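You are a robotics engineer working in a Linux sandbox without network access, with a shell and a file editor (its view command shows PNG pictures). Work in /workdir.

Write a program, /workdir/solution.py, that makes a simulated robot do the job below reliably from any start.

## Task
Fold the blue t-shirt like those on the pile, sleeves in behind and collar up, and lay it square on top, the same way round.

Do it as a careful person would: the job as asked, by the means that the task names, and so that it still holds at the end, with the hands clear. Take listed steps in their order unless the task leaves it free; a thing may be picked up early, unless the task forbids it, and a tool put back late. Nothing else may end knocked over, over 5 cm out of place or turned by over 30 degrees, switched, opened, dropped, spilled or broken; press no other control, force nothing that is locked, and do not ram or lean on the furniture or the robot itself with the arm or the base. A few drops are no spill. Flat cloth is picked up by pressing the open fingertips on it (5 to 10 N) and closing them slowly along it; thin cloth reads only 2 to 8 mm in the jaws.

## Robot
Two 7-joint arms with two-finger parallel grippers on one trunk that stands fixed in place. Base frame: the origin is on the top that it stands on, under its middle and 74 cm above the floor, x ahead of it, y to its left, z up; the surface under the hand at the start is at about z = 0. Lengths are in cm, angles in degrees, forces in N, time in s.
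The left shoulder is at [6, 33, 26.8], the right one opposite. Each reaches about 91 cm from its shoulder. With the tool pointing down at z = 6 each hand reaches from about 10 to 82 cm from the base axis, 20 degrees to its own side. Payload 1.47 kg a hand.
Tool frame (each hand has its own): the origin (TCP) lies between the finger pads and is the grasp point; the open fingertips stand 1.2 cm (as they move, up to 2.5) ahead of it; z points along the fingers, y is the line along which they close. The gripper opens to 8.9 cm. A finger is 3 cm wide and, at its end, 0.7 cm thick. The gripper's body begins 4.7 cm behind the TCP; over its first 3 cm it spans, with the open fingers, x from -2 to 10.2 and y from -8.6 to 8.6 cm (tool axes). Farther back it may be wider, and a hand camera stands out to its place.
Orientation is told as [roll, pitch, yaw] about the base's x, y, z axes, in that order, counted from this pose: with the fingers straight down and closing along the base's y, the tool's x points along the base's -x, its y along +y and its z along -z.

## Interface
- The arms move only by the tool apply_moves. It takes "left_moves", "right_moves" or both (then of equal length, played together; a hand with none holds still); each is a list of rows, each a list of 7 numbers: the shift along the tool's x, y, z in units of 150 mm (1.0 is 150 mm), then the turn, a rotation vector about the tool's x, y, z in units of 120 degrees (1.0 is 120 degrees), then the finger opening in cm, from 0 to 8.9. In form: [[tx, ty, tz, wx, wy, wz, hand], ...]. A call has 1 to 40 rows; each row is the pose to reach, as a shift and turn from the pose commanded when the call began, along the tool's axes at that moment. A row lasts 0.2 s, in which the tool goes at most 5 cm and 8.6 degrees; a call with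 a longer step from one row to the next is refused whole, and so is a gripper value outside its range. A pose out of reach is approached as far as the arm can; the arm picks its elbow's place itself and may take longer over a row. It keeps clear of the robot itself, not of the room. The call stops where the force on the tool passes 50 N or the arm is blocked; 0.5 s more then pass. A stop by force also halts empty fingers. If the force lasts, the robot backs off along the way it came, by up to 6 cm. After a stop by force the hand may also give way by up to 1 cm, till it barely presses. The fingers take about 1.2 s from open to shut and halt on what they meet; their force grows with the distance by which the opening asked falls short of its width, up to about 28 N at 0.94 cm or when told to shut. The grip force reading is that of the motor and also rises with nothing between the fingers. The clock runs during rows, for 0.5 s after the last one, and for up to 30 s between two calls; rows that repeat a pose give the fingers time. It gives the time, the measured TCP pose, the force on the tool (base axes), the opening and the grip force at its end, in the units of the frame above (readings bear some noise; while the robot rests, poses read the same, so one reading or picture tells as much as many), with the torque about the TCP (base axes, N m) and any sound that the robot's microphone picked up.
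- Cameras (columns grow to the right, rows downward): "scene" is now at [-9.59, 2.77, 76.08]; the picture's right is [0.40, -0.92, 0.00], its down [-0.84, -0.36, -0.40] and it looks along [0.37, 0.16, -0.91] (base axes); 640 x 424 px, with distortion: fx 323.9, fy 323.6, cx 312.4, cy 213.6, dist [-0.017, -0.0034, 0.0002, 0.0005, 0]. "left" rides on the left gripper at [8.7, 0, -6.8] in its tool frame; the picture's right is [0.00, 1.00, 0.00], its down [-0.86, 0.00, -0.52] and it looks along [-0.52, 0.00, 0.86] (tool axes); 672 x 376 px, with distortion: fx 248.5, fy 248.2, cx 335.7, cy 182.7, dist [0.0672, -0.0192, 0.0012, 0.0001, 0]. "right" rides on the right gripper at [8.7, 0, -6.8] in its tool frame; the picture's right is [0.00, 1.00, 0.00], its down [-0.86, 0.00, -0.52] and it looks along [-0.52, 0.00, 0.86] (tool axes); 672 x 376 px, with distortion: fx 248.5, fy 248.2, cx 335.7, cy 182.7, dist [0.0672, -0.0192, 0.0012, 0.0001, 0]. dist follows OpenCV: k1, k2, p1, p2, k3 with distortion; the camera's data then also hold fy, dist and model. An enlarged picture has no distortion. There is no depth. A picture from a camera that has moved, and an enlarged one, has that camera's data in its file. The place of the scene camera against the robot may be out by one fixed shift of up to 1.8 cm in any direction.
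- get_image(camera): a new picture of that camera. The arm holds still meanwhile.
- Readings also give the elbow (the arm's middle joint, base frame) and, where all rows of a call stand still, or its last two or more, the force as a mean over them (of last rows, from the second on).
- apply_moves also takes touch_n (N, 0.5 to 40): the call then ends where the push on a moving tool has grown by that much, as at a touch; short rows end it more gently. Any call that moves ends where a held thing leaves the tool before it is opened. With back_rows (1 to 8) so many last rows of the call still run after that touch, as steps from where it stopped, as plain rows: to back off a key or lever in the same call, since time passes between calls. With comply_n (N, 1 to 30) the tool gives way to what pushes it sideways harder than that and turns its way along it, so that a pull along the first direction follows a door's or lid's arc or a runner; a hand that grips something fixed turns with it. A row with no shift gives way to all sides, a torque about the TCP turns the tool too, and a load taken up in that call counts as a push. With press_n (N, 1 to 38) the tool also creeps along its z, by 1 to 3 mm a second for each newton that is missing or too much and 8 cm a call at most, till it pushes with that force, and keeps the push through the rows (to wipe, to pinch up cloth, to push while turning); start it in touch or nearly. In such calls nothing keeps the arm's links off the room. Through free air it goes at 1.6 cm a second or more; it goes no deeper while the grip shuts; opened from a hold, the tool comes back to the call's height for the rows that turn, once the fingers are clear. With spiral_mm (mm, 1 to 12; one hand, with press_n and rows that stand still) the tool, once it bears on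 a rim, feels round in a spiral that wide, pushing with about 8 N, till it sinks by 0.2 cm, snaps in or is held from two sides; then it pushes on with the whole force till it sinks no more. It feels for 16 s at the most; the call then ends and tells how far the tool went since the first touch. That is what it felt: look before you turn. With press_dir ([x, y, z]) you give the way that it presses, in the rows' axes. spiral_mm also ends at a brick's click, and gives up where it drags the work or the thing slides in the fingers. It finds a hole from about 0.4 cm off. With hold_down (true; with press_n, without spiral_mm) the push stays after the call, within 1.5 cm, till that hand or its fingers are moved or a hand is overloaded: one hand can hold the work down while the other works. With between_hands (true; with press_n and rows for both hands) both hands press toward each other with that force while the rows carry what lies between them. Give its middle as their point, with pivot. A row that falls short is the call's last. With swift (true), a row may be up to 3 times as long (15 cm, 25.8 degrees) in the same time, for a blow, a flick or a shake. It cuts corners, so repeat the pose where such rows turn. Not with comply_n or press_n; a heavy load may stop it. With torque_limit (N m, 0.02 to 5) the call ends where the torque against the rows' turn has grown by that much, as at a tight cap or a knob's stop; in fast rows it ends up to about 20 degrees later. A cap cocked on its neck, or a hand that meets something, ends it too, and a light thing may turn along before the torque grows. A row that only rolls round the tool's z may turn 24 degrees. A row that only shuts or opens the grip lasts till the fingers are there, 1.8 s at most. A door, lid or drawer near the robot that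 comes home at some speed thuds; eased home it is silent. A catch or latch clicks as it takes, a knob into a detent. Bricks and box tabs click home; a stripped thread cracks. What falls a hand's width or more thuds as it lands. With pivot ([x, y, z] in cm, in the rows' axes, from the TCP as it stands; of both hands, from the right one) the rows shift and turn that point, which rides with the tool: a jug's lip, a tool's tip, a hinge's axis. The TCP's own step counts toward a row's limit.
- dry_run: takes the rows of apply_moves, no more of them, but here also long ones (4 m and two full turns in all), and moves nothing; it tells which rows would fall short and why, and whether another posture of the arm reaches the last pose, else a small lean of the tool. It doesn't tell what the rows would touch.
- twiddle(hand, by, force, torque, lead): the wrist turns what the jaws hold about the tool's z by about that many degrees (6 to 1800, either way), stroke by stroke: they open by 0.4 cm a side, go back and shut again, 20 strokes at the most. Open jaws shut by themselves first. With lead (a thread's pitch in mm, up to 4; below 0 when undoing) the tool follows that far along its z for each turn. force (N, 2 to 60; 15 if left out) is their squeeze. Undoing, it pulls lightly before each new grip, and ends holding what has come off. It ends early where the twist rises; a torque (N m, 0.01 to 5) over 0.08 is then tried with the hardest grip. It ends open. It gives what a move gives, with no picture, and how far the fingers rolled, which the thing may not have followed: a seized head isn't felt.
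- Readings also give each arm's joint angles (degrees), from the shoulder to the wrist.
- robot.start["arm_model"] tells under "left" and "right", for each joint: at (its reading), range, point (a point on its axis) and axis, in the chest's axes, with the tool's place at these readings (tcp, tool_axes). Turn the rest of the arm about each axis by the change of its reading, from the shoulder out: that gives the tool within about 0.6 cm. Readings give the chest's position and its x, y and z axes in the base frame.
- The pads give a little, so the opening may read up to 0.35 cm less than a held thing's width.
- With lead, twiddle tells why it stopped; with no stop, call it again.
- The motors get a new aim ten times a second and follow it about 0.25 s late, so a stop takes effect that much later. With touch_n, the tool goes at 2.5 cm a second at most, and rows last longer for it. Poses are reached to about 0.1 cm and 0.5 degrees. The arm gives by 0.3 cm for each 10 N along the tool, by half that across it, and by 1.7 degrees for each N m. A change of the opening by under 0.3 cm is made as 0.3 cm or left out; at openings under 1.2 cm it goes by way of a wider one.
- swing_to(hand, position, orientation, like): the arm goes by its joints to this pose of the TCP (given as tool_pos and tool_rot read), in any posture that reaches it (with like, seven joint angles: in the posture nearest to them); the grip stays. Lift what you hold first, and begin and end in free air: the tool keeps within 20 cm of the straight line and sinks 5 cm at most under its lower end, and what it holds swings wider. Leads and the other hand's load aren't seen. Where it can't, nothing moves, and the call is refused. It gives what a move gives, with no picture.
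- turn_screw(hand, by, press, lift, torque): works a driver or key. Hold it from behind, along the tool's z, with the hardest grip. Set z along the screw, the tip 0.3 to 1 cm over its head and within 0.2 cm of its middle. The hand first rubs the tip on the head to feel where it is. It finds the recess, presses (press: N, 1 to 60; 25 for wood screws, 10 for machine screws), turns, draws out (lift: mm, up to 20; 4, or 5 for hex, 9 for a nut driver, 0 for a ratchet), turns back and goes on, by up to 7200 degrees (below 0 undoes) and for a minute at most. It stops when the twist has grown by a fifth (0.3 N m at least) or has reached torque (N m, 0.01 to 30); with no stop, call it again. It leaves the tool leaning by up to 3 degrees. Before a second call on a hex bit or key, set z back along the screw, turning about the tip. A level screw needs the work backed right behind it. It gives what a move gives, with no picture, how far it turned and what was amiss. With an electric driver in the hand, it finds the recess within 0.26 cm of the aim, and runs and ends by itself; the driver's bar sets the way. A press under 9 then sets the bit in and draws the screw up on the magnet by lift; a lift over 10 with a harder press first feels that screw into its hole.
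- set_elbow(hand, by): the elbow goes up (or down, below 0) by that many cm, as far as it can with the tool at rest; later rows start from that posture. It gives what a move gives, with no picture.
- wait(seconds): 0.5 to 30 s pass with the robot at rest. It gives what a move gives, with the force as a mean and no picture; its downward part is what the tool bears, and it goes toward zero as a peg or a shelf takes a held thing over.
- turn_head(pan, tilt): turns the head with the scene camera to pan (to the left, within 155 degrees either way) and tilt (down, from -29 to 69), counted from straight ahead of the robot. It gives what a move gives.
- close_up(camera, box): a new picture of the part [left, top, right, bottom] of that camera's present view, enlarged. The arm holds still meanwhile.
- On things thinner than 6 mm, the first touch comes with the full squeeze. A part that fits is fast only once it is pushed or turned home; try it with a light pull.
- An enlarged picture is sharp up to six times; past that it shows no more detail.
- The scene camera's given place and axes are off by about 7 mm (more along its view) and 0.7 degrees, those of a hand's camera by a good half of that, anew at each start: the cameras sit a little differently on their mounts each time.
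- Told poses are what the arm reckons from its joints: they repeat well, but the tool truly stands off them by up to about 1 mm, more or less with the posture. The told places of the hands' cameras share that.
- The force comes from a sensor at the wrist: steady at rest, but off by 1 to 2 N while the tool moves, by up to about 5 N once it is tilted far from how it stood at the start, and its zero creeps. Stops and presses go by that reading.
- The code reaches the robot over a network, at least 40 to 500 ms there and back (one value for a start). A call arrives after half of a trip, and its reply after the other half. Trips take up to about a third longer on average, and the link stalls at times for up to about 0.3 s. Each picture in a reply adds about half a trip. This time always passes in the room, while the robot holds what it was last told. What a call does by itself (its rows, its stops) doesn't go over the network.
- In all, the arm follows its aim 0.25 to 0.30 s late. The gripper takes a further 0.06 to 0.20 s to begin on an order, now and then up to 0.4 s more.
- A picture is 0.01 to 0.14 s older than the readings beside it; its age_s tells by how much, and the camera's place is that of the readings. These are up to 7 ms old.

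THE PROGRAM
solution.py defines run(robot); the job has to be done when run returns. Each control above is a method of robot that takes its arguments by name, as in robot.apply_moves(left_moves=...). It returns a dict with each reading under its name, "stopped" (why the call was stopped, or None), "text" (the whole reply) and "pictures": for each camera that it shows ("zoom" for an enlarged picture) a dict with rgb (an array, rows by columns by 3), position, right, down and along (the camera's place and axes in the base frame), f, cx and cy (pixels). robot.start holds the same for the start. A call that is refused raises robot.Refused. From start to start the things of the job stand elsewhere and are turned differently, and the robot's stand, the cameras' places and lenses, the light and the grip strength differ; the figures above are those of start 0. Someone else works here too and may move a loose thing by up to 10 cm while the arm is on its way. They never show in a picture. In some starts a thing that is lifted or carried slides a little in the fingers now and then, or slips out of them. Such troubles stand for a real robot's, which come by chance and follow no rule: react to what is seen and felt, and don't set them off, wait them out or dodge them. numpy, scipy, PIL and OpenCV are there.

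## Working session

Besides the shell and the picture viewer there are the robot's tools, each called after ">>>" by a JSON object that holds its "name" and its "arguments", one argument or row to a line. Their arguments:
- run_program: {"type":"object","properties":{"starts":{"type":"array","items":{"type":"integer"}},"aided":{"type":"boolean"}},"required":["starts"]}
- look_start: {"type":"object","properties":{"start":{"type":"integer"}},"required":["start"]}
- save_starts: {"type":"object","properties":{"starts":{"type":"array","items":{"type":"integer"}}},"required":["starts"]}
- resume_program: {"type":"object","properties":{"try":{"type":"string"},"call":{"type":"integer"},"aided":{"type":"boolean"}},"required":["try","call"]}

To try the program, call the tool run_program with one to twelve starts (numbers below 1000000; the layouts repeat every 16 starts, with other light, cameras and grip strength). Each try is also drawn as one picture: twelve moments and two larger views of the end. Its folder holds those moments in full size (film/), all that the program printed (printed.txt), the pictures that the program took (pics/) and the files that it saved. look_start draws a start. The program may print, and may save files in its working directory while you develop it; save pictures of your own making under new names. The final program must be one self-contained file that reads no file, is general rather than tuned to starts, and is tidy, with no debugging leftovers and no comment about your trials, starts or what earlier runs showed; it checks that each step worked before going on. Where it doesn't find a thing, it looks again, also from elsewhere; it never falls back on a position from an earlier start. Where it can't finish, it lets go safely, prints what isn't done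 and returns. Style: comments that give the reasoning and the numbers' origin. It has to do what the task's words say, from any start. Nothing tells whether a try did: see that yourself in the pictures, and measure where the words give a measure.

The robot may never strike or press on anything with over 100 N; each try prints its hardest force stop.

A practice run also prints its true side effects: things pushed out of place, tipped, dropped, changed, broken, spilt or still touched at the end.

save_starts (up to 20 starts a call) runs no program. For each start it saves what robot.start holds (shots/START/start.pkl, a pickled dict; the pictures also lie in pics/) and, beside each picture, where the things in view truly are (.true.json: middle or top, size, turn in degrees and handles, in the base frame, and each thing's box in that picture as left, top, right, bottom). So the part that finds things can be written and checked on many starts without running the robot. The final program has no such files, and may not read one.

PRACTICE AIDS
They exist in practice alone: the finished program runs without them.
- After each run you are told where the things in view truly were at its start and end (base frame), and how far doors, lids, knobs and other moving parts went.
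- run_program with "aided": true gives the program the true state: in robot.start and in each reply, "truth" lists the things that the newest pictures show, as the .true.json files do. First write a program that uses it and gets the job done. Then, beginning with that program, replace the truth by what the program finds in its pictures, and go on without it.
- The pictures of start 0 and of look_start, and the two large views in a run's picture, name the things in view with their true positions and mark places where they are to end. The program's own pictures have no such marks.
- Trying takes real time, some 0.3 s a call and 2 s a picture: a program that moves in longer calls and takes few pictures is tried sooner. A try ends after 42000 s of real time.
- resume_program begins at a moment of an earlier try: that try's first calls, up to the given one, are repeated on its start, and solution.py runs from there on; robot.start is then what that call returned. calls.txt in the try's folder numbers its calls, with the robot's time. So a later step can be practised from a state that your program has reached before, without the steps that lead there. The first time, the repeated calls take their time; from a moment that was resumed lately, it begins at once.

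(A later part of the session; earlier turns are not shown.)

```bash
cd /workdir && sed -n 320,555p dev/final.py
```

```text
    def move(self, *legs, smooth=1, **options):
        """Goes through legs, each a dict of hand -> (place, axes, jaw), where what is None or
        left out stays as it is. A leg may also give its 'step' (cm a row) or its least number
        of 'rows'. With smooth, each row is the mean of so many, which rounds the corners and
        keeps hanging cloth from swinging. Gives the reason if the move ended early."""
        hands = [hand for hand in HANDS if any(hand in leg for leg in legs)]
        now = {hand: (self.at(hand), self.axes(hand), self.jaw[hand]) for hand in hands}
        tracks = {hand: [now[hand]] * (smooth - 1) for hand in hands}
        for leg in legs:
            goal = {hand: [old if new is None else new for old, new in zip(now[hand], (*leg.get(hand, ()), *[None] * 3))]
                    for hand in hands}
            way = {hand: goal[hand][0] - now[hand][0] for hand in hands}
            spin = {hand: Rotation.from_matrix(goal[hand][1] @ now[hand][1].T).as_rotvec() for hand in hands}
            rows = int(np.ceil(max(leg.get('rows', 1),      # a row may go 5 cm and 8.6 degrees
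                                   *(np.linalg.norm(way[hand]) / leg.get('step', 4.6) for hand in hands),
                                   *(np.degrees(np.linalg.norm(spin[hand])) / 8.0 for hand in hands))))
            for hand in hands:
                point, axes, jaw = now[hand]
                tracks[hand] += [(point + part * way[hand], Rotation.from_rotvec(part * spin[hand]).as_matrix() @ axes,
                                  jaw + part * (goal[hand][2] - jaw)) for part in np.arange(1, rows + 1) / rows]
            now = goal
        for hand in hands:
            track = tracks[hand] + [now[hand]] * (smooth - 1)
            windows = (zip(*track[i:i + smooth]) for i in range(len(track) - smooth + 1))
            tracks[hand] = [(np.mean(points, axis=0), Rotation.from_matrix(axes).mean().as_matrix(), jaws[-1])
                            for points, axes, jaws in windows]
        return self.play(tracks, **options)

    def play(self, tracks, **options):
        for first in range(0, max(map(len, tracks.values())), 40):
            moves = {}
            for hand, track in tracks.items():
                origin, back = self.at(hand), self.axes(hand).T
                moves[hand + '_moves'] = [[*(back @ (point - origin) / 15).tolist(),
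                                           *(Rotation.from_matrix(back @ axes).as_rotvec(degrees=True) / 120).tolist(),
                                           float(np.clip(jaw, 0, OPEN))] for point, axes, jaw in track[first:first + 40]]
            reply = self.call('apply_moves', **moves, **options)
            self.jaw.update({hand: moves[hand + '_moves'][-1][6] for hand in tracks})
            if reply['stopped'] or 'out of reach' in reply['text']:
                return reply['stopped'] or 'out of reach'
        return None

    def go(self, *legs, **options):
        """A move that has to run to its end."""
        reason = self.move(*legs, **options)
        if reason:
            raise Trouble(f'a move ended early ({reason})')

    def travel(self, goals, jaw=None):
        """Goes to hand -> (place, yaw). The pose half way makes the wrist turn the way it can."""
        self.go({hand: (*pose(hand, (self.at(hand) + point) / 2, (self.yaw(hand) + yaw) / 2), jaw)
                 for hand, (point, yaw) in goals.items()},
                {hand: pose(hand, point, yaw) for hand, (point, yaw) in goals.items()})

    def swing(self, hand, point, yaw, lean=None):
        """Goes by the joints, into the posture with the elbow straight above the arm's line.
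        Rows let the elbow drift, toward the wall or the other arm; this sets it right again."""
        point, axes = pose(hand, point, yaw, lean)
        out = bearing(point[:2] - SHOULDER[hand])
        roll = float(np.clip(SIDE[hand] * (yaw - 180 - out), -170, 170))
        reply = self.call('swing_to', hand=hand, position=point.tolist(), like=[-SIDE[hand] * out, -15, 0, 120, 0, 70, roll],
                          orientation=Rotation.from_matrix(axes @ DOWN.T).as_euler('xyz', degrees=True).tolist())
        if np.linalg.norm(self.at(hand) - point) > 2:
            raise Trouble(f'the {hand} arm did not get through ({reply["stopped"]})')

    @staticmethod
    def perch(hand):
        """Where a hand is out of the way and its camera sees its half of the table."""
        return np.array([42, 27 * SIDE[hand], 36]), OUTWARD[hand]

    def park(self, hands=HANDS):
        away = [hand for hand in hands if np.linalg.norm(self.at(hand) - self.perch(hand)[0]) > 1 or self.jaw[hand] < 8]
        if away:
            self.travel({hand: self.perch(hand) for hand in away}, OPEN)
        for hand in away:
            if abs(self.state[hand + '_joint angles'][2]) > 12:     # the elbow has drifted
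                self.swing(hand, *self.perch(hand))


# ------------------------------------------------------------------ the pile

class Pile:
    """Finds the pile with the left hand's camera and slides it with the left hand."""

    def __init__(self, arms):
        self.arms = arms
        self.home = self.frame = self.outline = self.ink = None
        self.away = False
        self.rim_z = PILE_TOP - 0.4

    def look(self, near, side=1):
        """Looks down on a place: (the patches nearest to it first, the mask of blue). The camera
        rides 6 cm to one side of the hand; at this height the pile fits between the fingers."""
        self.arms.swing('left', (max(36, near[0] + 4), near[1] - side, 44), ACROSS + 90 * side, (0, 19 * side))
        blue = blue_in(self.arms.picture('left'), self.rim_z)
        found = patches(blue & (GRID[..., 1] > near[1] - 30), neck=1.0)
        found.sort(key=lambda patch: np.linalg.norm(GRID[patch].mean(0) - near[:2]))
        return found, blue

    def find(self):
        """Searches the table left of the robot for a blue rectangle of the pile's size."""
        places = [(30, 60), (30, 76), (36, 46)]
        for _ in range(6):
            if not places:
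                break
            near = np.array(places.pop(0), float)
            found, blue = self.look(near)
            for patch in found:
                frame, size = box_around(patch)
                if abs(frame[1] - near[1]) > 7 and frame[1] > 35:   # at a slant its sides show: look from above
                    places.insert(0, frame[:2])
                    break
                if np.abs(size - PILE_SIZE).max() < 3:
                    self.ink = print_middle(patch, blue, frame)     # it lies in the half away from the collar
                    if self.ink is not None and self.ink[0] < -1:
                        raise Trouble("the pile's collars point away from the robot")
                    self.home = self.frame = frame
                    self.outline = local(rim_of(patch)[::4], frame)
                    return
        raise Trouble('the pile was not found')

    def sight(self, near, side):
        """The pile's frame by its outline, up to 15 cm and 25 degrees from `near`; or None."""
        for patch in self.look(near, side)[0][:1]:
            frame, miss = fit_outline(patch, self.outline, (0, 0), near[2] + np.arange(-25, 26, 5), near[:2] + shifts(15, 1.5))
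            if miss < 0.5:
                return frame
        return None

    def track(self, near):
        """Finds the pile again after a push, if need be from further places."""
        for shift, side in (((0, 0, 0), 1), ((0, 0, 0), -1), ((0, 10, 0), 1), ((0, -10, 0), 1)):
            frame = self.sight(near + shift, side)
            if frame is not None:
                self.frame = frame
                return
        raise Trouble('the pile was not found again')

    def pinpoint(self):
        """With the hand turned round, the error of the camera's mounting points the other way,
        so the mean of the two sightings is free of it."""
        other = self.sight(self.frame, -1)
        if other is not None:
            self.frame = (self.frame + other) / 2 if np.linalg.norm((other - self.frame)[:2]) < 3 else other

    def push(self, goal):
        """Slides the pile to a frame with the open fingers against one side, low enough to meet
        the bottom shirt. The fingers push on the line through its middle; a lever of 160 cm2 times
        the turn per cm (the pile's spread about its middle, squared) steers it on the way."""
        arms, start = self.arms, self.frame
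        way = local(goal[:2], (*start[:2], (start[2] + goal[2]) / 2))
        axis = int(abs(way[1]) > abs(way[0]))
        inward = np.eye(2)[axis] * np.sign(way[axis])
        lever = np.clip(160 * np.radians(goal[2] - start[2]) / way[axis], -3, 3)
        spot = (-0.6, 0) - way / abs(way[axis]) * PILE_HALF[axis] + lever * np.array([1, -1])
        spot[axis] = -inward[axis] * (PILE_HALF[axis] + 1.5)        # 1.5 is half a finger's width

        def hand(frame, gap, z):
            point = place(spot - inward * gap, frame)
            yaw = max(frame[2] + ACROSS - 90 * axis, bearing(point - SHOULDER['left']) + 14)    # the wrist's stop
            return (*point, z), yaw, place(inward * 2.0, (0, 0, frame[2]))

        path = [start + part * (goal - start) for part in np.linspace(0, 1, 5)]
        # Upright fingers come no nearer than 26.7 to the arm's own foot.
        while axis == 0 and spot[1] < 9 and min(np.linalg.norm(hand(f, 1, 0)[0][:2] - SHOULDER['left']) for f in path) < 26.7:
            spot[1] += 0.5
        arms.swing('left', *hand(start, 3.5, 17))
        arms.go({'left': (*pose('left', *hand(start, 3.5, 10)), OPEN)})
        if arms.move({'left': pose('left', *hand(start, 3.5, 1.9))}, touch_n=8.0):
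            end = start         # the fingers came down on the pile: it is not where it was
        else:
            arms.move(*[{'left': pose('left', *hand(frame, 0, 1.9)), 'step': 2.0} for frame in path])
            end = goal
            arms.move({'left': (arms.at('left') - [*place(inward * 2.5, (0, 0, goal[2])), 0],)})
        arms.go({'left': pose('left', (*arms.at('left')[:2], 17), arms.yaw('left'))})
        self.track(end)

    def at_hand(self):
        """Whether it lies where both arms can lay the shirt on it."""
        return self.frame is not None and bool(np.all(np.abs(self.frame - WORK - (0, 0.5, 2)) < (3.0, 2.5, 7)))

    @staticmethod
    def turning_place(frame):
        """Where to push it first, along its own length, so that one sideways push then gets it to
        WORK; None if it can go straight. The sideways push has to keep it 8.5 from the middle of
        the left arm's foot, and may slant by 18 degrees before the fingers slide off."""
        near_corner = polyline([(-20, 7), (-20, -8), (-17.5, -14.5), (0, -14.5)])

        def moved(ahead):
            return frame + np.r_[ahead * unit(frame[2]), 0]

        def cost(ahead):
            via = moved(ahead)
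            course = bearing(WORK[:2] - via[:2]) + 90
            slant = max(abs(course - via[2]), abs(course - WORK[2]))
            room = min(np.linalg.norm(place(near_corner, via + part * (WORK - via)) - SHOULDER['left'], axis=1).min()
                       for part in np.linspace(0, 1, 20))
            extra_push = 20 + abs(via[0] - WORK[0] + 2) if ahead else 0
            return 10 * max(0, slant - 18) + 100 * max(0, 8.5 - room) + extra_push

        best = min([0, *range(4, 27), *range(-4, -13, -1)], key=cost)
        return moved(best) if best else None

    def fetch(self):
        if self.home is None:
            self.find()
        else:
            self.track(self.frame)
        for _ in range(6):
            if self.at_hand():
                self.pinpoint()
                return
            self.away = True
            if self.frame[1] < WORK[1] + 9:     # beside the arm's foot it can only be pushed out again
                self.push(self.frame + (0, 18, 0))
            else:
                via = self.turning_place(self.frame)
                self.push(WORK if via is None else via)
        raise Trouble('the pile could not be brought within reach')

    def put_back(self):
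        """Pushes it back the way it came, and on while it is more than 2.5 cm short."""
        if not self.away:
            return
        for stop in (self.turning_place(self.home), self.home):
            if stop is not None and not self.is_home() and np.linalg.norm((stop - self.frame)[:2]) > 2.5:
                self.push(stop)
        for _ in range(2):
            way = local(self.home[:2], self.frame)
            if max(-way[0], way[1]) < 2.5:
                break
            self.push(np.r_[place(way * ((1, 0) if -way[0] > way[1] else (0, 1)), self.frame), self.home[2]])
        self.away = False

    def is_home(self):
        return self.frame is None or (np.linalg.norm((self.frame - self.home)[:2]) < 3.6 and abs(self.frame[2] - self.home[2]) < 15)
```

```bash
cd /workdir && cut -c1-260 runs/023_start54/log.txt | head -40; cat dev/o.py dev/hf.py; rm -f /tmp/m.png; python3 dev/em.py 023
```

```text
variant {'PAUSE': 1.5, 'SLANT': 9}
shift 0.0
grip:pinch t=24/234 [50, 30, 3] F[1.1, -0.9, 6.8] w0.77 e[19, 32, 54] | [53, -14, 3] F[-0.2, 0.8, 7.5] w0.73 e[23, -29, 51] [[53.0, -10.3, 2.6], [48.8, 25.6, 2.3], [18.5, 33.2, 0.3], [29.0, -6.5, 0.9]] [18.4, 1.5, 0.6] 4.3
grip:shake_out t=32/427 [51, 22, 5] F[-0.6, 0.5, 4.2] w0.73 e[19, 31, 53] | [51, -22, 5] F[0.5, 0.6, 2.1] w0.68 e[19, -31, 54] [[46.8, -22.1, 2.0], [46.7, 21.2, 0.7], [45.1, 25.9, 0.3], [42.6, -23.7, 0.1]] [30.4, 1.6, 0.2] 5.2
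laid:shake_out t=34/485 [51, 22, 13] F[0.0, 0.5, -0.1] w4.05 e[14, 31, 55] | [51, -22, 13] F[0.0, -0.1, 0.3] w4.00 e[14, -31, 55] [[46.7, -21.8, 2.4], [46.8, 21.3, 0.6], [45.1, 25.9, 0.1], [42.6, -23.7, 0.1]] [30.4, 1.6, 0.2] 5.8
fit find_collar [28.66  0.49  0.94] 0.23
fit fold_half [27.13  1.49 -2.02] 0.11
shift 0.0
grip:pinch t=48/668 [37, 21, 3] F[-0.3, -2.2, 7.4] w0.40 e[11, 31, 56] | [37, -19, 3] F[-0.5, 0.6, 8.7] w0.44 e[12, -31, 56] [[46.8, -21.6, 2.7], [46.8, 21.3, 0.6], [45.1, 25.9, 0.1], [42.8, -23.1, 0.1]] [31.2, 1.5, 0.2] 5.8
grip:fold_half t=58/851 [20, 11, 69] F[0.0, -0.8, -0.4] w0.40 e[0, 36, 56] | [20, -29, 69] F[0.2, 0.6, -0.6] w0.44 e[-5, -36, 55] [[26.8, -30.5, 8.0], [28.6, 12.0, 8.6], [20.9, 13.5, 52.5], [18.9, -29.9, 53.1]] [16.7, -8.4, 61.8] 68.1
grip:fold_half t=62/933 [55, 10, 32] F[-0.1, -1.1, -0.2] w0.40 e[17, 28, 54] | [55, -28, 32] F[0.0, 1.2, -0.3] w0.44 e[13, -32, 56] [[26.9, -31.4, 0.2], [28.8, 12.3, 0.4], [57.6, 14.7, 15.6], [52.8, -30.9, 16.4]] [50.4, -8.2, 26.9] 31.4
strip fold_half [-1.53 -8.    0.  ] -14.3 22.8 67.3
grip:fold_half t=66/1024 [25, 10, 4] F[-0.5, -0.6, 2.5] w0.40 e[12, 28, 56] | [25, -28, 4] F[-0.8, 1.0, 1.6] w0.44 e[7, -33, 57] [[24.8, -31.6, 0.2], [27.5, 12.5, 0.1], [38.1, 13.8, 1.2], [35.0, -31.8, 0.5]] [18.2, -8.1, 0.2] 4.7
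laid:fold_half t=68/1058 [29, 10, 11] F[0.1, -0.3, -0.1] w4.00 e[9, 30, 56] | [29, -28, 11] F[0.1, 0.6, -0.6] w4.05 e[4, -34, 56] [[24.5, -32.5, 0.2], [27.3, 11.8, 0.2], [38.1, 13.7, 1.2], [35.2, -32.0, 0.5]] [18.9, -9.0, 0.2] 8.6
fit find_collar [ 18.98 -12.47   3.85] 0.75
shift 0.0
grip:pinch t=80/1217 [49, 8, 3] F[-0.4, -0.3, 6.0] w0.84 e[22, 27, 52] | [49, -31, 3] F[-1.7, 0.1, 6.5] w0.64 e[18, -33, 54] [[24.8, -32.9, 0.2], [27.7, 11.9, 0.2], [39.2, 13.7, 1.2], [36.1, -32.8, 0.3]] [22.0, -11.2, 0.7] 5.3
grip:shake_out t=88/1434 [51, 20, 5] F[0.2, 0.3, 5.2] w0.79 e[19, 31, 53] | [51, -20, 5] F[-0.1, 0.9, 2.5] w0.59 e[20, -31, 53] [[50.8, -21.8, 0.1], [51.5, 23.7, 0.1], [51.3, 27.9, 0.1], [55.1, -24.2, 0.5]] [45.7, 3.0, 0.2] 5.5
laid:shake_out t=92/1514 [51, 20, 13] F[0.0, 0.1, 0.0] w3.96 e[15, 31, 55] | [51, -20, 13] F[0.0, 0.3, -0.3] w4.00 e[15, -31, 55] [[50.9, -21.7, 0.1], [51.5, 23.7, 0.1], [51.2, 27.9, 0.1], [55.2, -24.3, 0.3]] [45.7, 3.0, 0.2] 7.9
fit find_collar [43.04 -8.21  6.48] 0.67
shift 0.0
grip:pinch t=106/1786 [55, 22, 3] F[1.1, 1.2, 6.8] w0.33 e[23, 31, 52] | [55, -22, 3] F[0.0, -0.7, 6.9] w0.68 e[23, -31, 51] [[51.1, -21.6, 0.1], [51.2, 23.0, 0.1], [51.5, 27.9, 0.1], [55.5, -24.1, 0.1]] [45.7, 3.0, 0.2] 5.7
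grip:shake_out t=114/1901 [51, 22, 5] F[0.1, -0.2, 1.1] w0.33 e[19, 31, 53] | [51, -22, 5] F[0.0, 0.6, 2.8] w0.59 e[19, -31, 53] [[56.2, -22.2, 0.5], [51.2, 22.3, 0.1], [35.0, 18.7, 0.1], [52.1, -23.5, 3.0]] [37.2, -15.3, 0.2] 5.8
laid:shake_out t=116/1926 [51, 22, 13] F[0.1, 0.1, 0.0] w4.05 e[14, 32, 55] | [51, -22, 13] F[-0.1, 0.6, -0.4] w4.00 e[14, -32, 55] [[56.2, -21.5, 0.3], [52.9, 22.1, 0.2], [35.0, 18.7, 0.1], [53.1, -24.2, 5.6]] [37.2, -15.3, 0.2] 6.1
fit find_collar [30.51 -3.   14.53] 0.28
fit fold_half [29.06 -2.02 12.61] 0.47
shift 0.0
grip:pinch t=128/1997 [33, 18, 3] F[-0.8, -1.1, 7.2] w0.40 e[9, 31, 56] | [44, -20, 3] F[0.0, 1.3, 6.9] w0.48 e[16, -30, 55] [[56.2, -21.5, 0.3], [52.9, 22.1, 0.2], [35.3, 18.7, 0.3], [52.5, -24.5, 5.6]] [38.6, -16.1, 0.2] 6.1
grip:fold_half t=138/2115 [20, 11, 69] F[0.2, -0.2, -0.5] w0.35 e[0, 35, 56] | [20, -28, 69] F[0.3, 0.9, -1.1] w0.44 e[-5, -35, 54] [[23.3, -35.6, 40.6], [28.0, -7.9, 19.3], [22.7, 10.3, 67.0], [20.7, -32.4, 45.7]] [17.7, -23.4, 63.3] 69.0
grip:fold_half t=143/2169 [56, 10, 33] F[0.1, -0.5, -0.3] w0.35 e[17, 29, 54] | [56, -28, 33] F[-0.1, 1.1, -1.1] w0.44 e[13, -32, 56] [[55.4, -36.5, 3.3], [42.0, -7.7, 0.4], [57.5, 10.2, 30.0], [54.0, -32.8, 8.6]] [52.0, -23.6, 28.1] 32.0
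strip fold_half [-1.44 -8.02  0.  ] -14.3 48.9 63.2
grip:fold_half t=146/2214 [29, 10, 4] F[-0.4, 0.1, 1.8] w0.35 e[15, 28, 55] | [29, -28, 4] F[-0.8, 0.9, 0.9] w0.44 e[11, -32, 56] [[54.0, -35.8, 0.2], [40.5, -8.1, 0.2], [29.6, 10.5, 0.4], [46.9, -32.2, 0.8]] [23.9, -23.5, 1.2] 6.2
laid:fold_half t=148/2237 [33, 10, 11] F[-0.1, 0.3, 0.3] w3.96 e[12, 30, 56] | [33, -28, 11] F[-0.1, 0.8, -1.1] w3.96 e[8, -33, 56] [[54.0, -35.8, 0.2], [40.6, -8.1, 0.2], [29.2, 11.1, 0.2], [47.1, -32.1, 0.7]] [23.4, -23.2, 0.2] 6.2
fit find_collar [21.53 -5.59 -5.03] 0.63
shift 0.0
grip:pinch t=165/2389 [56, 2, 3] F[1.6, 0.3, 6.9] w0.59 e[27, 25, 47] | [57, -33, 3] F[-1.9, 0.7, 7.0] w0.59 e[23, -34, 51] [[55.2, -35.9, 0.2], [41.0, -8.4, 0.2], [31.5, 11.1, 0.2], [47.4, -31.9, 0.1]] [23.5, -22.7, 0.2] 5.3
grip:shake_out t=173/2531 [51, 18, 5] F[0.8, 0.1, 2.1] w0.59 e[20, 31, 53] | [51, -18, 5] F[0.3, 0.1, 1.4] w0.48 e[20, -30, 53] [[51.3, -20.5, 1.6], [53.1, 7.8, 1.0], [52.5, 23.1, 0.1], [28.0, -12.3, 0.1]] [37.8, 19.7, 0.2] 5.2
laid:shake_out t=176/2571 [51, 18, 13] F[0.3, 0.2, 0.0] w4.00 e[15, 31, 55] | [51, -18, 13] F[-0.1, 0.5, -0.4] w4.00 e[15, -31, 55] [[50.4, -20.7, 1.9], [53.3, 7.7, 1.0], [52.7, 23.2, 0.1], [28.0, -12.3, 0.1]] [37.8, 19.7, 0.2] 6.0
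fit find_collar [24.25 -0.55 -4.65] 0.66
shift 0.0
import sys; sys.path.insert(0,'/workdir/dev')
from vis import *
# usage: o.py cols z x0 x1 y0 y1 s files
cols=int(sys.argv[1]); z,x0,x1,y0,y1,s=map(float,sys.argv[2:8]); ims=[]
for f in sys.argv[8:]:
    im=grid(ortho(load(f),z,x0,x1,y0,y1,s),x0,x1,y0,y1,s,10)
    cv2.putText(im,f.split('/')[-3].split('_')[-1]+' '+f.split('/')[-1][:3],(30,im.shape[0]-6),0,.5,(255,255,255),1); ims.append(im)
while len(ims)%cols: ims.append(ims[0]*0)
Image.fromarray(np.vstack([np.hstack(ims[i:i+cols]) for i in range(0,len(ims),cols)])).save('/tmp/m.png')
import sys,glob; sys.path.insert(0,'/workdir/dev')
from vis import *
run=sys.argv[1]; ims=[]
for st in sys.argv[2:]:
    d=f'runs/{run}_start{st}/pics/'
    rs=[f for f in sorted(glob.glob(d+'*_right.png'))]
    f=[g for g in rs if abs(load(g)["position"][2]-42.8)<1][2]; n=int(f.split('/')[-1][:3]); l=load(d+'%03d_left.png'%(n-1)); r=load(f)
    a=ortho(l,0.8,10,62,-46,28,5); b=ortho(r,0.8,10,62,-46,28,5); b[:,:140]=a[:,:140]
    im=grid((255*(b/255.)**0.7).astype('u1'),10,62,-46,28,5); cv2.putText(im,st,(30,30),0,.6,(255,255,255),2); ims.append(im)
while len(ims)%4: ims.append(ims[0]*0)
Image.fromarray(np.vstack([np.hstack(ims[i:i+4]) for i in range(0,len(ims),4)])).save('/tmp/m.png')
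      left n/m/f | right n/m/f | far l/m/r | neck l/r
bare [ 14.1  13.8  13.4 -13.7 -13.4 -13.3  17.6  17.8  17.5 -17.2 -16.9]
48 [ 14.5  14.5  13.6 -13.8 -13.6 -14.1  18.3  18.1  18.2 -18.2 -17.8] cam [-0.4 -0.5] aim [0.4 0.1 0.6]
49 [ 14.8  14.5  13.6 -14.2 -14.2 -14.4  20.6  19.5  18.6 -16.4 -16.5] cam [-0.7  0.0] aim [0.5 0.2 0.8]
50 [ 13.5  13.4  13.1 -14.5 -13.7 -14.1  19.4  18.5  17.6 -17.8 -17.1] cam [0.9 0.2] aim [ 0.3  0.1 -0.1]
51 [ 13.7  13.5  12.9 -13.9 -13.1 -13.3  17.5  17.3  16.9 -18.1 -16.5] cam [-0.1 -0.1] aim [0.5 0.2 0.1]
52 [ 14.5  14.2  13.1 -14.4 -14.2 -13.9  19.9  18.7  18.8 -18.5 -17.8] cam [0.8 0.3] aim [0.4 0.1 0.7]
53 [ 14.1  13.5  12.4 -13.5 -13.6 -14.2  18.7  17.8  17.5 -16.8 -16.8] cam [-0.3  0.2] aim [ 0.3 -0.1 -0.9]
55 [ 14.9  14.1  12.8 -14.1 -13.7 -13.9  18.3  17.5  17.8 -17.3 -16.9] cam [0.4 0.1] aim [0.6 0.0 0.3]
56 [ 15.5  14.2  13.1 -14.3 -13.7 -13.5  19.4  18.4  18.3 -18.3 -17.8] cam [0.1 0.3] aim [0.6 0.2 0.3]
57 [ 13.5  13.2  13.1 -14.7 -14.2 -13.9  17.4  17.7  18.5 -18.5 -17.2] cam [ 0.0 -0.2] aim [0.4 0.0 1.7]
58 [ 14.6  14.1  13.2 -14.5 -13.3 -13.7  17.1  17.3  17.1 -18.5 -17.9] cam [-0.4 -0.2] aim [0.2 0.1 1.1]
mean [ 14.4  13.9  13.1 -14.2 -13.7 -13.9  18.7  18.1  17.9 -17.8 -17.2] 
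sd   [0.6 0.5 0.3 0.3 0.4 0.3 1.1 0.7 0.6 0.7 0.5]
```

View /tmp/m.png

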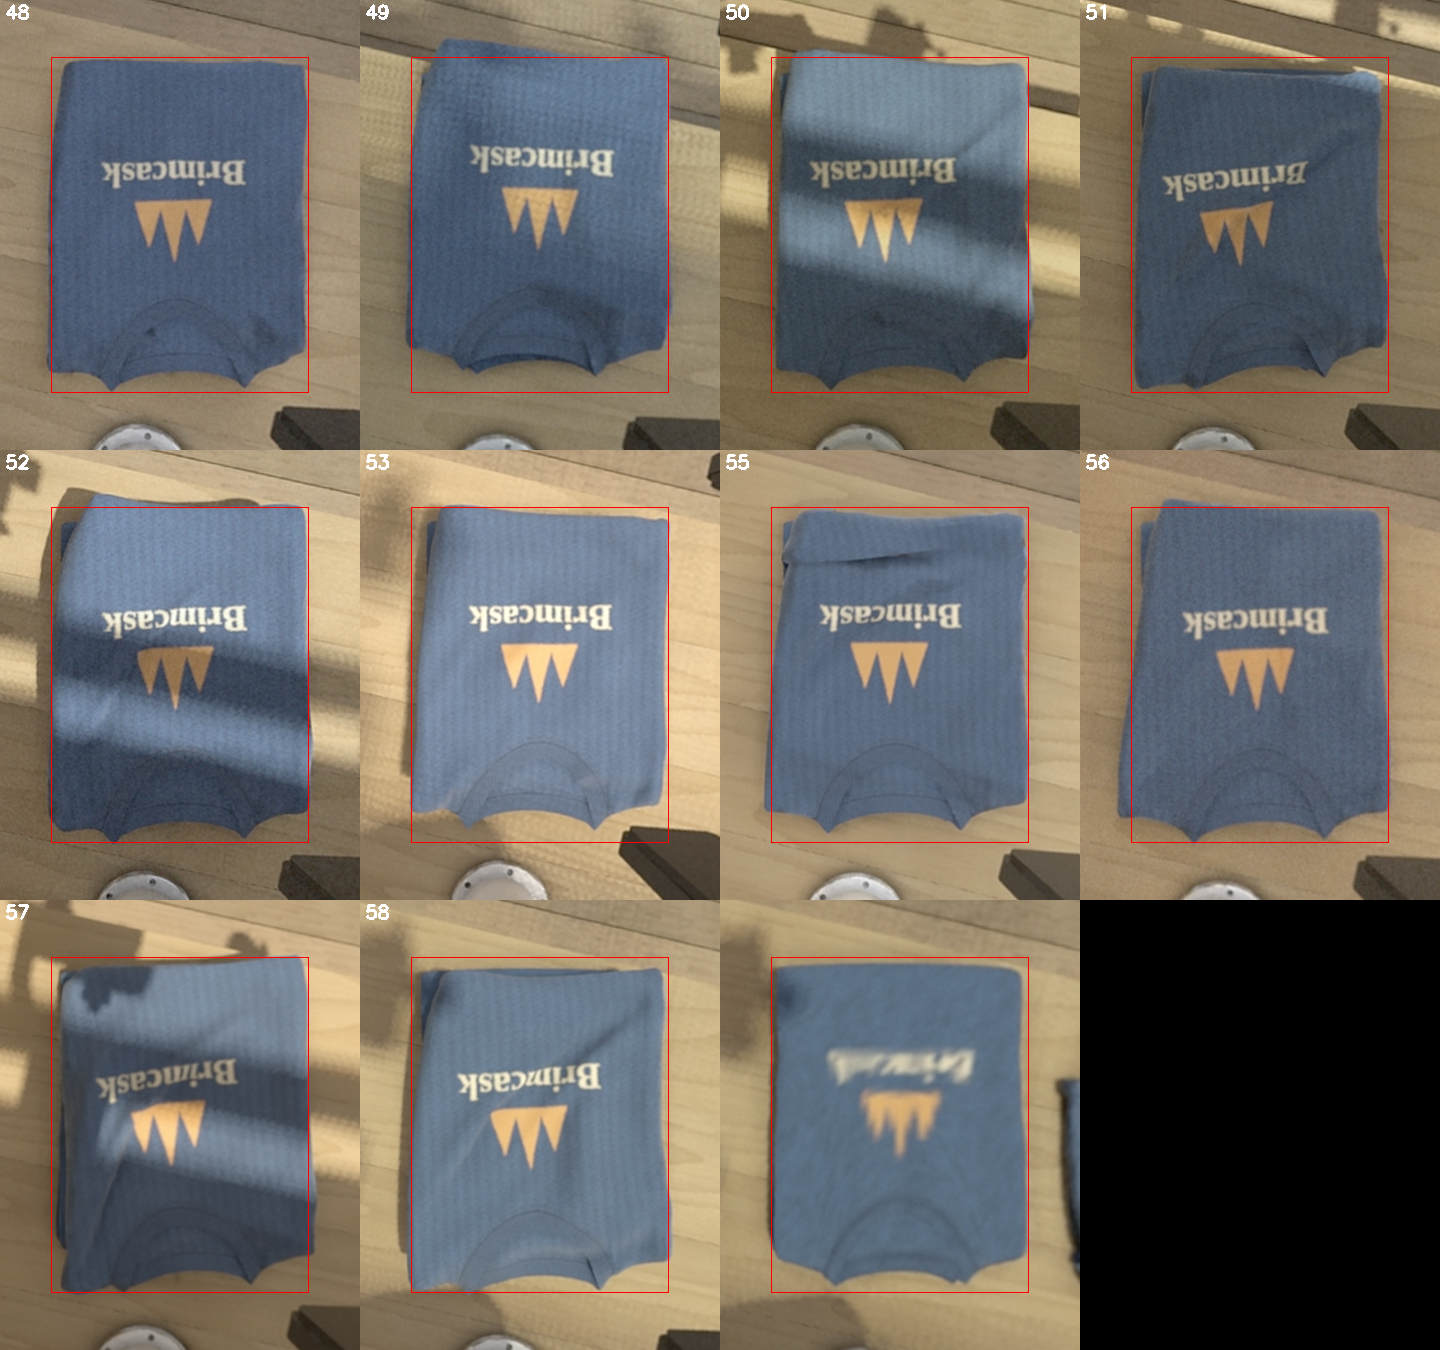

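```bash
cd /workdir && rm -f /tmp/m.png && python3 dev/o.py 3 0.8 5 65 -50 30 7 runs/023_start54/pics/038_scene.png runs/023_start54/pics/039_left.png runs/023_start54/pics/040_right.png runs/023_start54/pics/033_scene.png runs/023_start54/pics/020_left.png runs/023_start54/pics/021_right.png; cut -c1-260 runs/023_start59/log.txt | head -22
```

```text
variant {'PAUSE': 1.5, 'SLANT': 7}
shift 0.0
grip:pinch t=20/103 [52, 36, 3] F[0.6, -0.6, 7.6] w0.72 e[20, 34, 53] | [48, -6, 3] F[0.0, 0.5, 7.0] w0.60 e[21, -26, 51] [[48.9, -2.4, 2.2], [50.7, 33.9, 1.5], [21.9, 46.3, 0.3], [25.5, 5.4, 0.9]] [16.4, 15.2, 0.6] 4.4
grip:shake_out t=28/304 [51, 21, 5] F[-0.1, -1.1, 2.4] w0.72 e[19, 30, 53] | [51, -21, 5] F[-0.1, 0.3, 1.5] w0.60 e[19, -31, 53] [[46.0, -20.8, 1.0], [48.0, 21.7, 0.5], [45.2, 26.0, 0.2], [43.5, -22.8, 0.1]] [31.0, 1.2, 0.2] 6.1
laid:shake_out t=30/352 [51, 21, 13] F[-0.2, -0.5, -0.2] w4.01 e[14, 31, 55] | [51, -21, 13] F[-0.2, -0.1, -0.1] w4.01 e[14, -31, 55] [[45.7, -20.7, 1.4], [47.8, 21.6, 0.9], [45.3, 26.0, 0.1], [43.5, -22.8, 0.1]] [31.0, 1.2, 0.2] 6.3
fit find_collar [29.33  0.32  1.17] 0.18
fit fold_half [28.38  0.19 -0.43] 0.11
shift 0.0
grip:pinch t=44/531 [37, 20, 3] F[-0.5, -3.0, 7.5] w0.48 e[11, 31, 56] | [38, -19, 3] F[0.1, 3.0, 5.6] w0.36 e[12, -30, 56] [[45.7, -20.9, 1.6], [47.8, 21.4, 0.8], [45.0, 25.6, 0.1], [43.3, -22.0, 0.1]] [32.0, 0.7, 0.2] 6.3
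grip:fold_half t=54/699 [20, 11, 69] F[0.6, -1.4, 0.0] w0.43 e[0, 36, 56] | [20, -28, 69] F[-0.8, 0.6, -1.0] w0.31 e[-5, -36, 54] [[28.1, -31.0, 10.8], [26.4, 11.6, 8.0], [21.4, 9.3, 52.3], [22.8, -26.1, 54.2]] [15.9, -8.5, 62.4] 68.6
grip:fold_half t=58/767 [56, 10, 32] F[-0.2, -1.6, -0.4] w0.43 e[17, 28, 54] | [55, -28, 32] F[0.1, 1.1, -0.6] w0.31 e[13, -32, 56] [[30.3, -30.5, 0.2], [27.0, 11.7, 0.2], [55.1, 10.5, 15.4], [55.0, -26.3, 16.5]] [50.0, -8.5, 28.0] 31.3
strip fold_half [-0.95 -9.14  0.  ] -14.3 24.4 72.7
grip:fold_half t=62/851 [27, 10, 4] F[-0.9, -1.7, 2.4] w0.43 e[13, 28, 55] | [27, -28, 4] F[-0.7, 0.4, 3.3] w0.31 e[8, -33, 57] [[29.7, -31.0, 0.1], [25.4, 11.5, 0.2], [39.2, 12.8, 1.7], [37.3, -25.8, 0.6]] [20.1, -8.7, 0.2] 3.5
laid:fold_half t=64/910 [30, 10, 11] F[0.3, -0.3, -1.9] w4.03 e[10, 30, 56] | [30, -28, 11] F[-0.1, -0.3, -0.6] w4.03 e[5, -34, 56] [[29.7, -30.5, 0.2], [25.4, 11.5, 0.2], [39.4, 12.9, 1.6], [37.4, -25.7, 0.7]] [19.7, -8.5, 0.2] 3.9
fit find_collar [18.26 -9.04  0.28] 0.23
strip is_half_folded [18.26 -9.04  0.28] -14.3 3.2 34.4
strip is_half_folded [18.26 -9.04  0.28] 0 2.2 34.7
strip is_half_folded [18.26 -9.04  0.28] 14.3 3.3 33.6
fit fold_half [17.09 -9.47 -1.43] 0.13
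shift 0.0
grip:pinch t=76/1039 [26, 11, 3] F[-0.1, -2.8, 7.3] w0.67 e[7, 31, 57] | [26, -29, 3] F[-0.2, 1.1, 7.4] w0.48 e[2, -35, 56] [[29.0, -30.5, 0.1], [25.6, 11.8, 0.2], [39.3, 12.9, 1.7], [37.3, -25.9, 0.6]] [20.3, -8.3, 0.2] 3.7
grip:fold_half t=86/1248 [20, 11, 69] F[0.7, -1.4, -0.1] w0.65 e[0, 35, 56] | [20, -28, 69] F[-0.6, 0.2, -0.8] w0.41 e[-5, -36, 54] [[21.7, -28.7, 66.2], [19.6, 10.5, 62.7], [25.0, 11.6, 57.7], [24.8, -25.7, 60.4]] [16.7, -8.2, 60.1] 70.1
```

View /tmp/m.png

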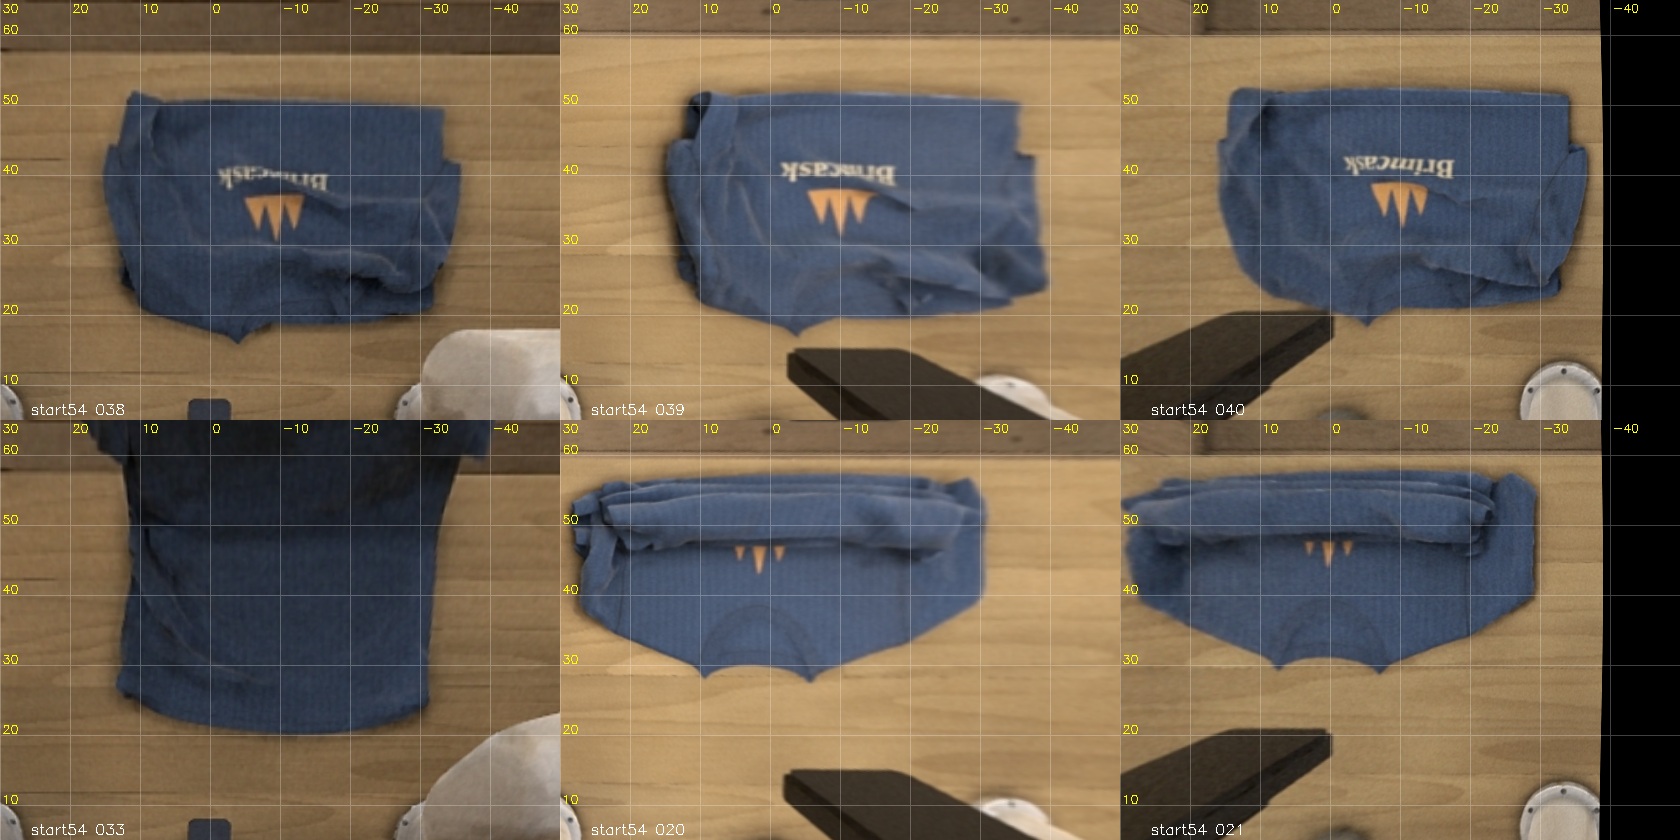

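```bash
cd /workdir && for f in runs/02[0-3]_start*/log.txt; do echo -n "$(dirname $f | sed 's/runs.//') "; grep -E "^(laid|op2|half)" $f | head -4 | awk '{printf "%s:%s ", $1, $NF}'; echo; done; sed -n 1,20p runs/022_start33/log.txt | cut -c1-200; ls runs/023_start54/film; sed -n 20,42p runs/023_start54/calls.txt | cut -c1-200
```

```text
020_start16 laid:5.8 laid:4.2 laid:9.8 
020_start17 laid:5.7 laid:3.3 laid:9.2 
020_start18 laid:5.6 laid:4.3 laid:9.0 
020_start19 laid:5.5 laid:3.5 laid:9.7 
020_start20 laid:5.6 laid:3.7 laid:8.4 
020_start21 laid:6.4 laid:4.0 laid:8.7 
020_start22 laid:6.1 laid:4.0 laid:8.5 
020_start24 laid:6.0 laid:3.4 laid:8.9 
020_start25 laid:5.4 laid:4.1 laid:9.9 
020_start27 laid:5.7 laid:3.8 laid:9.7 
020_start29 laid:5.6 laid:4.4 laid:9.4 
020_start30 laid:6.5 laid:3.9 laid:9.6 
021_start34 laid:6.2 laid:4.0 laid:9.3 
021_start36 laid:5.9 laid:4.1 laid:8.5 
021_start37 laid:6.0 laid:3.7 laid:9.4 
022_start32 laid:6.0 laid:3.6 laid:7.8 
022_start33 laid:5.5 laid:4.0 laid:8.4 
022_start35 laid:5.2 laid:4.0 laid:10.4 
022_start38 laid:5.7 laid:3.8 laid:8.0 
022_start39 laid:5.6 laid:3.6 laid:7.8 
022_start40 laid:5.5 laid:4.1 laid:7.8 
022_start41 laid:5.0 laid:3.9 laid:7.6 
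022_start42 laid:5.4 laid:3.7 laid:8.7 
022_start43 laid:5.8 laid:3.7 laid:9.0 
022_start44 laid:5.4 laid:3.4 laid:8.8 
022_start45 laid:5.1 laid:3.8 laid:8.5 
022_start46 laid:6.1 laid:4.2 laid:9.1 
023_start48 laid:shake_out:6.9 laid:fold_half:3.0 laid:fold_sides:7.6 
023_start49 laid:shake_out:5.7 laid:fold_half:3.6 laid:fold_sides:9.0 
023_start50 laid:shake_out:6.7 laid:fold_half:4.1 laid:fold_sides:8.7 
023_start51 laid:shake_out:6.2 laid:fold_half:3.8 laid:fold_sides:7.6 
023_start52 laid:shake_out:6.3 laid:fold_half:3.5 laid:fold_sides:8.7 
023_start53 laid:shake_out:6.2 laid:fold_half:3.3 laid:fold_sides:7.8 
023_start54 laid:shake_out:5.8 laid:fold_half:8.6 laid:shake_out:7.9 laid:shake_out:6.1 
023_start55 laid:shake_out:6.0 laid:fold_half:3.4 laid:fold_sides:9.3 
023_start56 laid:shake_out:6.2 laid:fold_half:3.8 laid:fold_sides:9.3 
023_start57 laid:shake_out:6.0 laid:fold_half:4.5 laid:fold_sides:8.6 
023_start58 laid:shake_out:5.8 laid:fold_half:3.5 laid:fold_sides:8.0 
023_start59 laid:shake_out:6.3 laid:fold_half:3.9 laid:fold_half:3.7 laid:shake_out:7.5 
layout 1 0.1
variant {'open3': 6}
pinch t=20/202 [42, 14, 3] F[0.6, 0.1, 7.6] w0.73 e[16, 29, 55] j3=14 | [46, -27, 3] F[0.0, 0.8, 7.8] w0.68 e[16, -32, 55] j3=4 [[45.8, -24.0, 2.9], [41.3, 11.7, 1.8], [11.1, 18.9, 0.3], [21.8, -20.9,
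laid t=29/517 [51, 21, 5] F[0.1, 0.2, 2.6] w0.73 e[19, 31, 53] j3=9 | [51, -21, 5] F[0.4, 0.5, 1.6] w0.65 e[19, -31, 53] j3=9 [[48.0, -20.8, 0.4], [47.6, 20.0, 0.5], [40.3, 27.7, 1.6], [42.7, -22.9, 0
collar [29.   1.3 -1.6] 0.21 t=32/602 [42, 27, 36] F[0.2, -0.3, -0.1] w8.89 e[0, 33, 56] j3=6 | [42, -27, 36] F[0.4, 0.1, 0.6] w8.89 e[0, -33, 56] j3=5 [[48.1, -20.8, 0.9], [47.5, 19.9, 0.6], [40.3, 2
bias [ 0.4 -0.3] -0.4 0.21
pinch t=44/892 [38, 21, 3] F[-1.3, -3.0, 7.8] w0.47 e[11, 31, 56] j3=-1 | [37, -19, 3] F[0.6, 2.1, 7.1] w0.36 e[11, -31, 56] j3=1 [[47.9, -20.8, 0.9], [47.5, 19.9, 0.6], [39.8, 27.1, 1.4], [42.9, -22.
hung t=50/1043 [20, 11, 69] F[0.2, 0.1, -1.0] w0.44 e[-1, 36, 56] j3=10 | [20, -28, 69] F[-0.1, 0.8, -0.5] w0.36 e[-4, -36, 55] j3=1 [[26.1, -29.6, 8.1], [28.9, 11.0, 8.6], [15.2, 11.6, 54.6], [19.5, 
hung t=53/1095 [20, 11, 69] F[0.4, 0.4, -1.0] w0.44 e[0, 36, 56] j3=10 | [20, -28, 69] F[-0.2, 1.0, -0.3] w0.36 e[-4, -36, 55] j3=1 [[27.4, -29.5, 8.2], [28.8, 11.3, 8.7], [15.4, 11.7, 54.5], [19.3, -
out t=58/1180 [55, 10, 32] F[-0.5, -1.7, -0.3] w0.44 e[17, 28, 54] j3=5 | [55, -28, 32] F[0.0, 0.8, 0.0] w0.36 e[13, -32, 56] j3=-10 [[27.5, -29.1, 0.2], [31.3, 11.0, 0.1], [50.7, 14.6, 17.9], [53.2, 
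hem [23.9 22.6 24.4] neck 17.9
laid t=62/1275 [26, 11, 4] F[-0.9, -2.0, 2.2] w0.44 e[13, 28, 55] j3=11 | [26, -28, 4] F[-0.1, 1.1, 1.7] w0.36 e[8, -33, 56] j3=-10 [[27.2, -29.0, 0.1], [31.0, 11.1, 0.1], [37.7, 13.8, 0.1], [37.3, -3
home [19.8 57.2 -7.9] 34.2 27.2 [([18.9, 57.6], 82.0)]
via [35.7 55.  -7.9] got [36.7 55.1 -5.8] 0.19 [([36.2, 55.7], 84.0), ([34.6, 55.9], 81.0)]
goal [37.5 35.5 10. ] got [38.3 35.2 14.4] 0.19 [([37.7, 35.6], 103.0), ([36.3, 35.1], 101.0)]
collar [17.7 -8.7 -2.4] 0.15 t=111/1385 [42, 27, 36] F[0.0, -0.1, -0.2] w8.89 e[0, 34, 56] j3=2 | [42, -27, 36] F[0.1, -0.1, 0.1] w8.89 e[0, -33, 56] j3=4 [[27.2, -27.6, 0.1], [30.9, 10.6, 0.1], [37.5
grips [17.7 -8.7 -2.4] L=34.5 t=113/1387 [42, 27, 36] F[-0.1, -0.2, -0.1] w8.89 e[0, 34, 56] j3=2 | [42, -27, 36] F[0.1, 0.0, 0.2] w8.89 e[0, -33, 56] j3=4 [[27.2, -27.6, 0.1], [30.9, 10.6, 0.1], [37.
pinch t=123/1539 [49, -25, 3] F[0.3, -0.3, 8.2] w0.73 e[24, 12, 36] j3=15 | [24, -23, 3] F[0.8, 0.0, 8.1] w0.75 e[2, -36, 56] j3=-4 [[27.3, -25.6, 0.1], [31.5, 10.2, 0.1], [38.7, 12.3, 0.1], [37.5, -3
far t=130/1773 [48, 57, 34] F[-0.6, 0.1, -0.7] w0.73 e[12, 36, 56] j3=-13 | [25, 46, 32] F[0.8, 0.4, -0.7] w0.68 e[12, -11, 46] j3=-4 [[27.5, 49.8, 28.1], [27.9, 33.7, 5.2], [33.7, 27.9, 4.5], [33.2, 
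laid t=133/1897 [56, 25, 8] F[0.2, -0.3, 0.0] w0.68 e[26, 28, 48] j3=10 | [32, 19, 8] F[0.0, 0.9, 1.6] w0.68 e[13, -18, 51] j3=-8 [[33.9, 24.1, 4.8], [27.7, 33.3, 4.2], [33.6, 27.8, 4.1], [34.9, 37.3,
00_0s.png
01_32s.png
02_62s.png
03_80s.png
04_118s.png
05_152s.png
06_195s.png
07_237s.png
08_278s.png
09_300s.png
10_322s.png
11_343s.png
20 40.8 s apply_moves
21 42.6 s apply_moves
22 48.3 s apply_moves
23 54.7 s apply_moves
24 57.8 s wait
25 62.1 s apply_moves
26 62.2 s get_image
27 65.9 s apply_moves
28 67.8 s apply_moves
29 71.0 s apply_moves
30 71.1 s get_image
31 71.3 s get_image
32 71.5 s get_image
33 74.7 s apply_moves
34 74.8 s get_image
35 76.0 s apply_moves
36 77.8 s apply_moves
37 80.3 s apply_moves
38 88.3 s apply_moves
39 91.5 s apply_moves
40 93.3 s apply_moves
41 93.4 s get_image
42 93.6 s get_image
```

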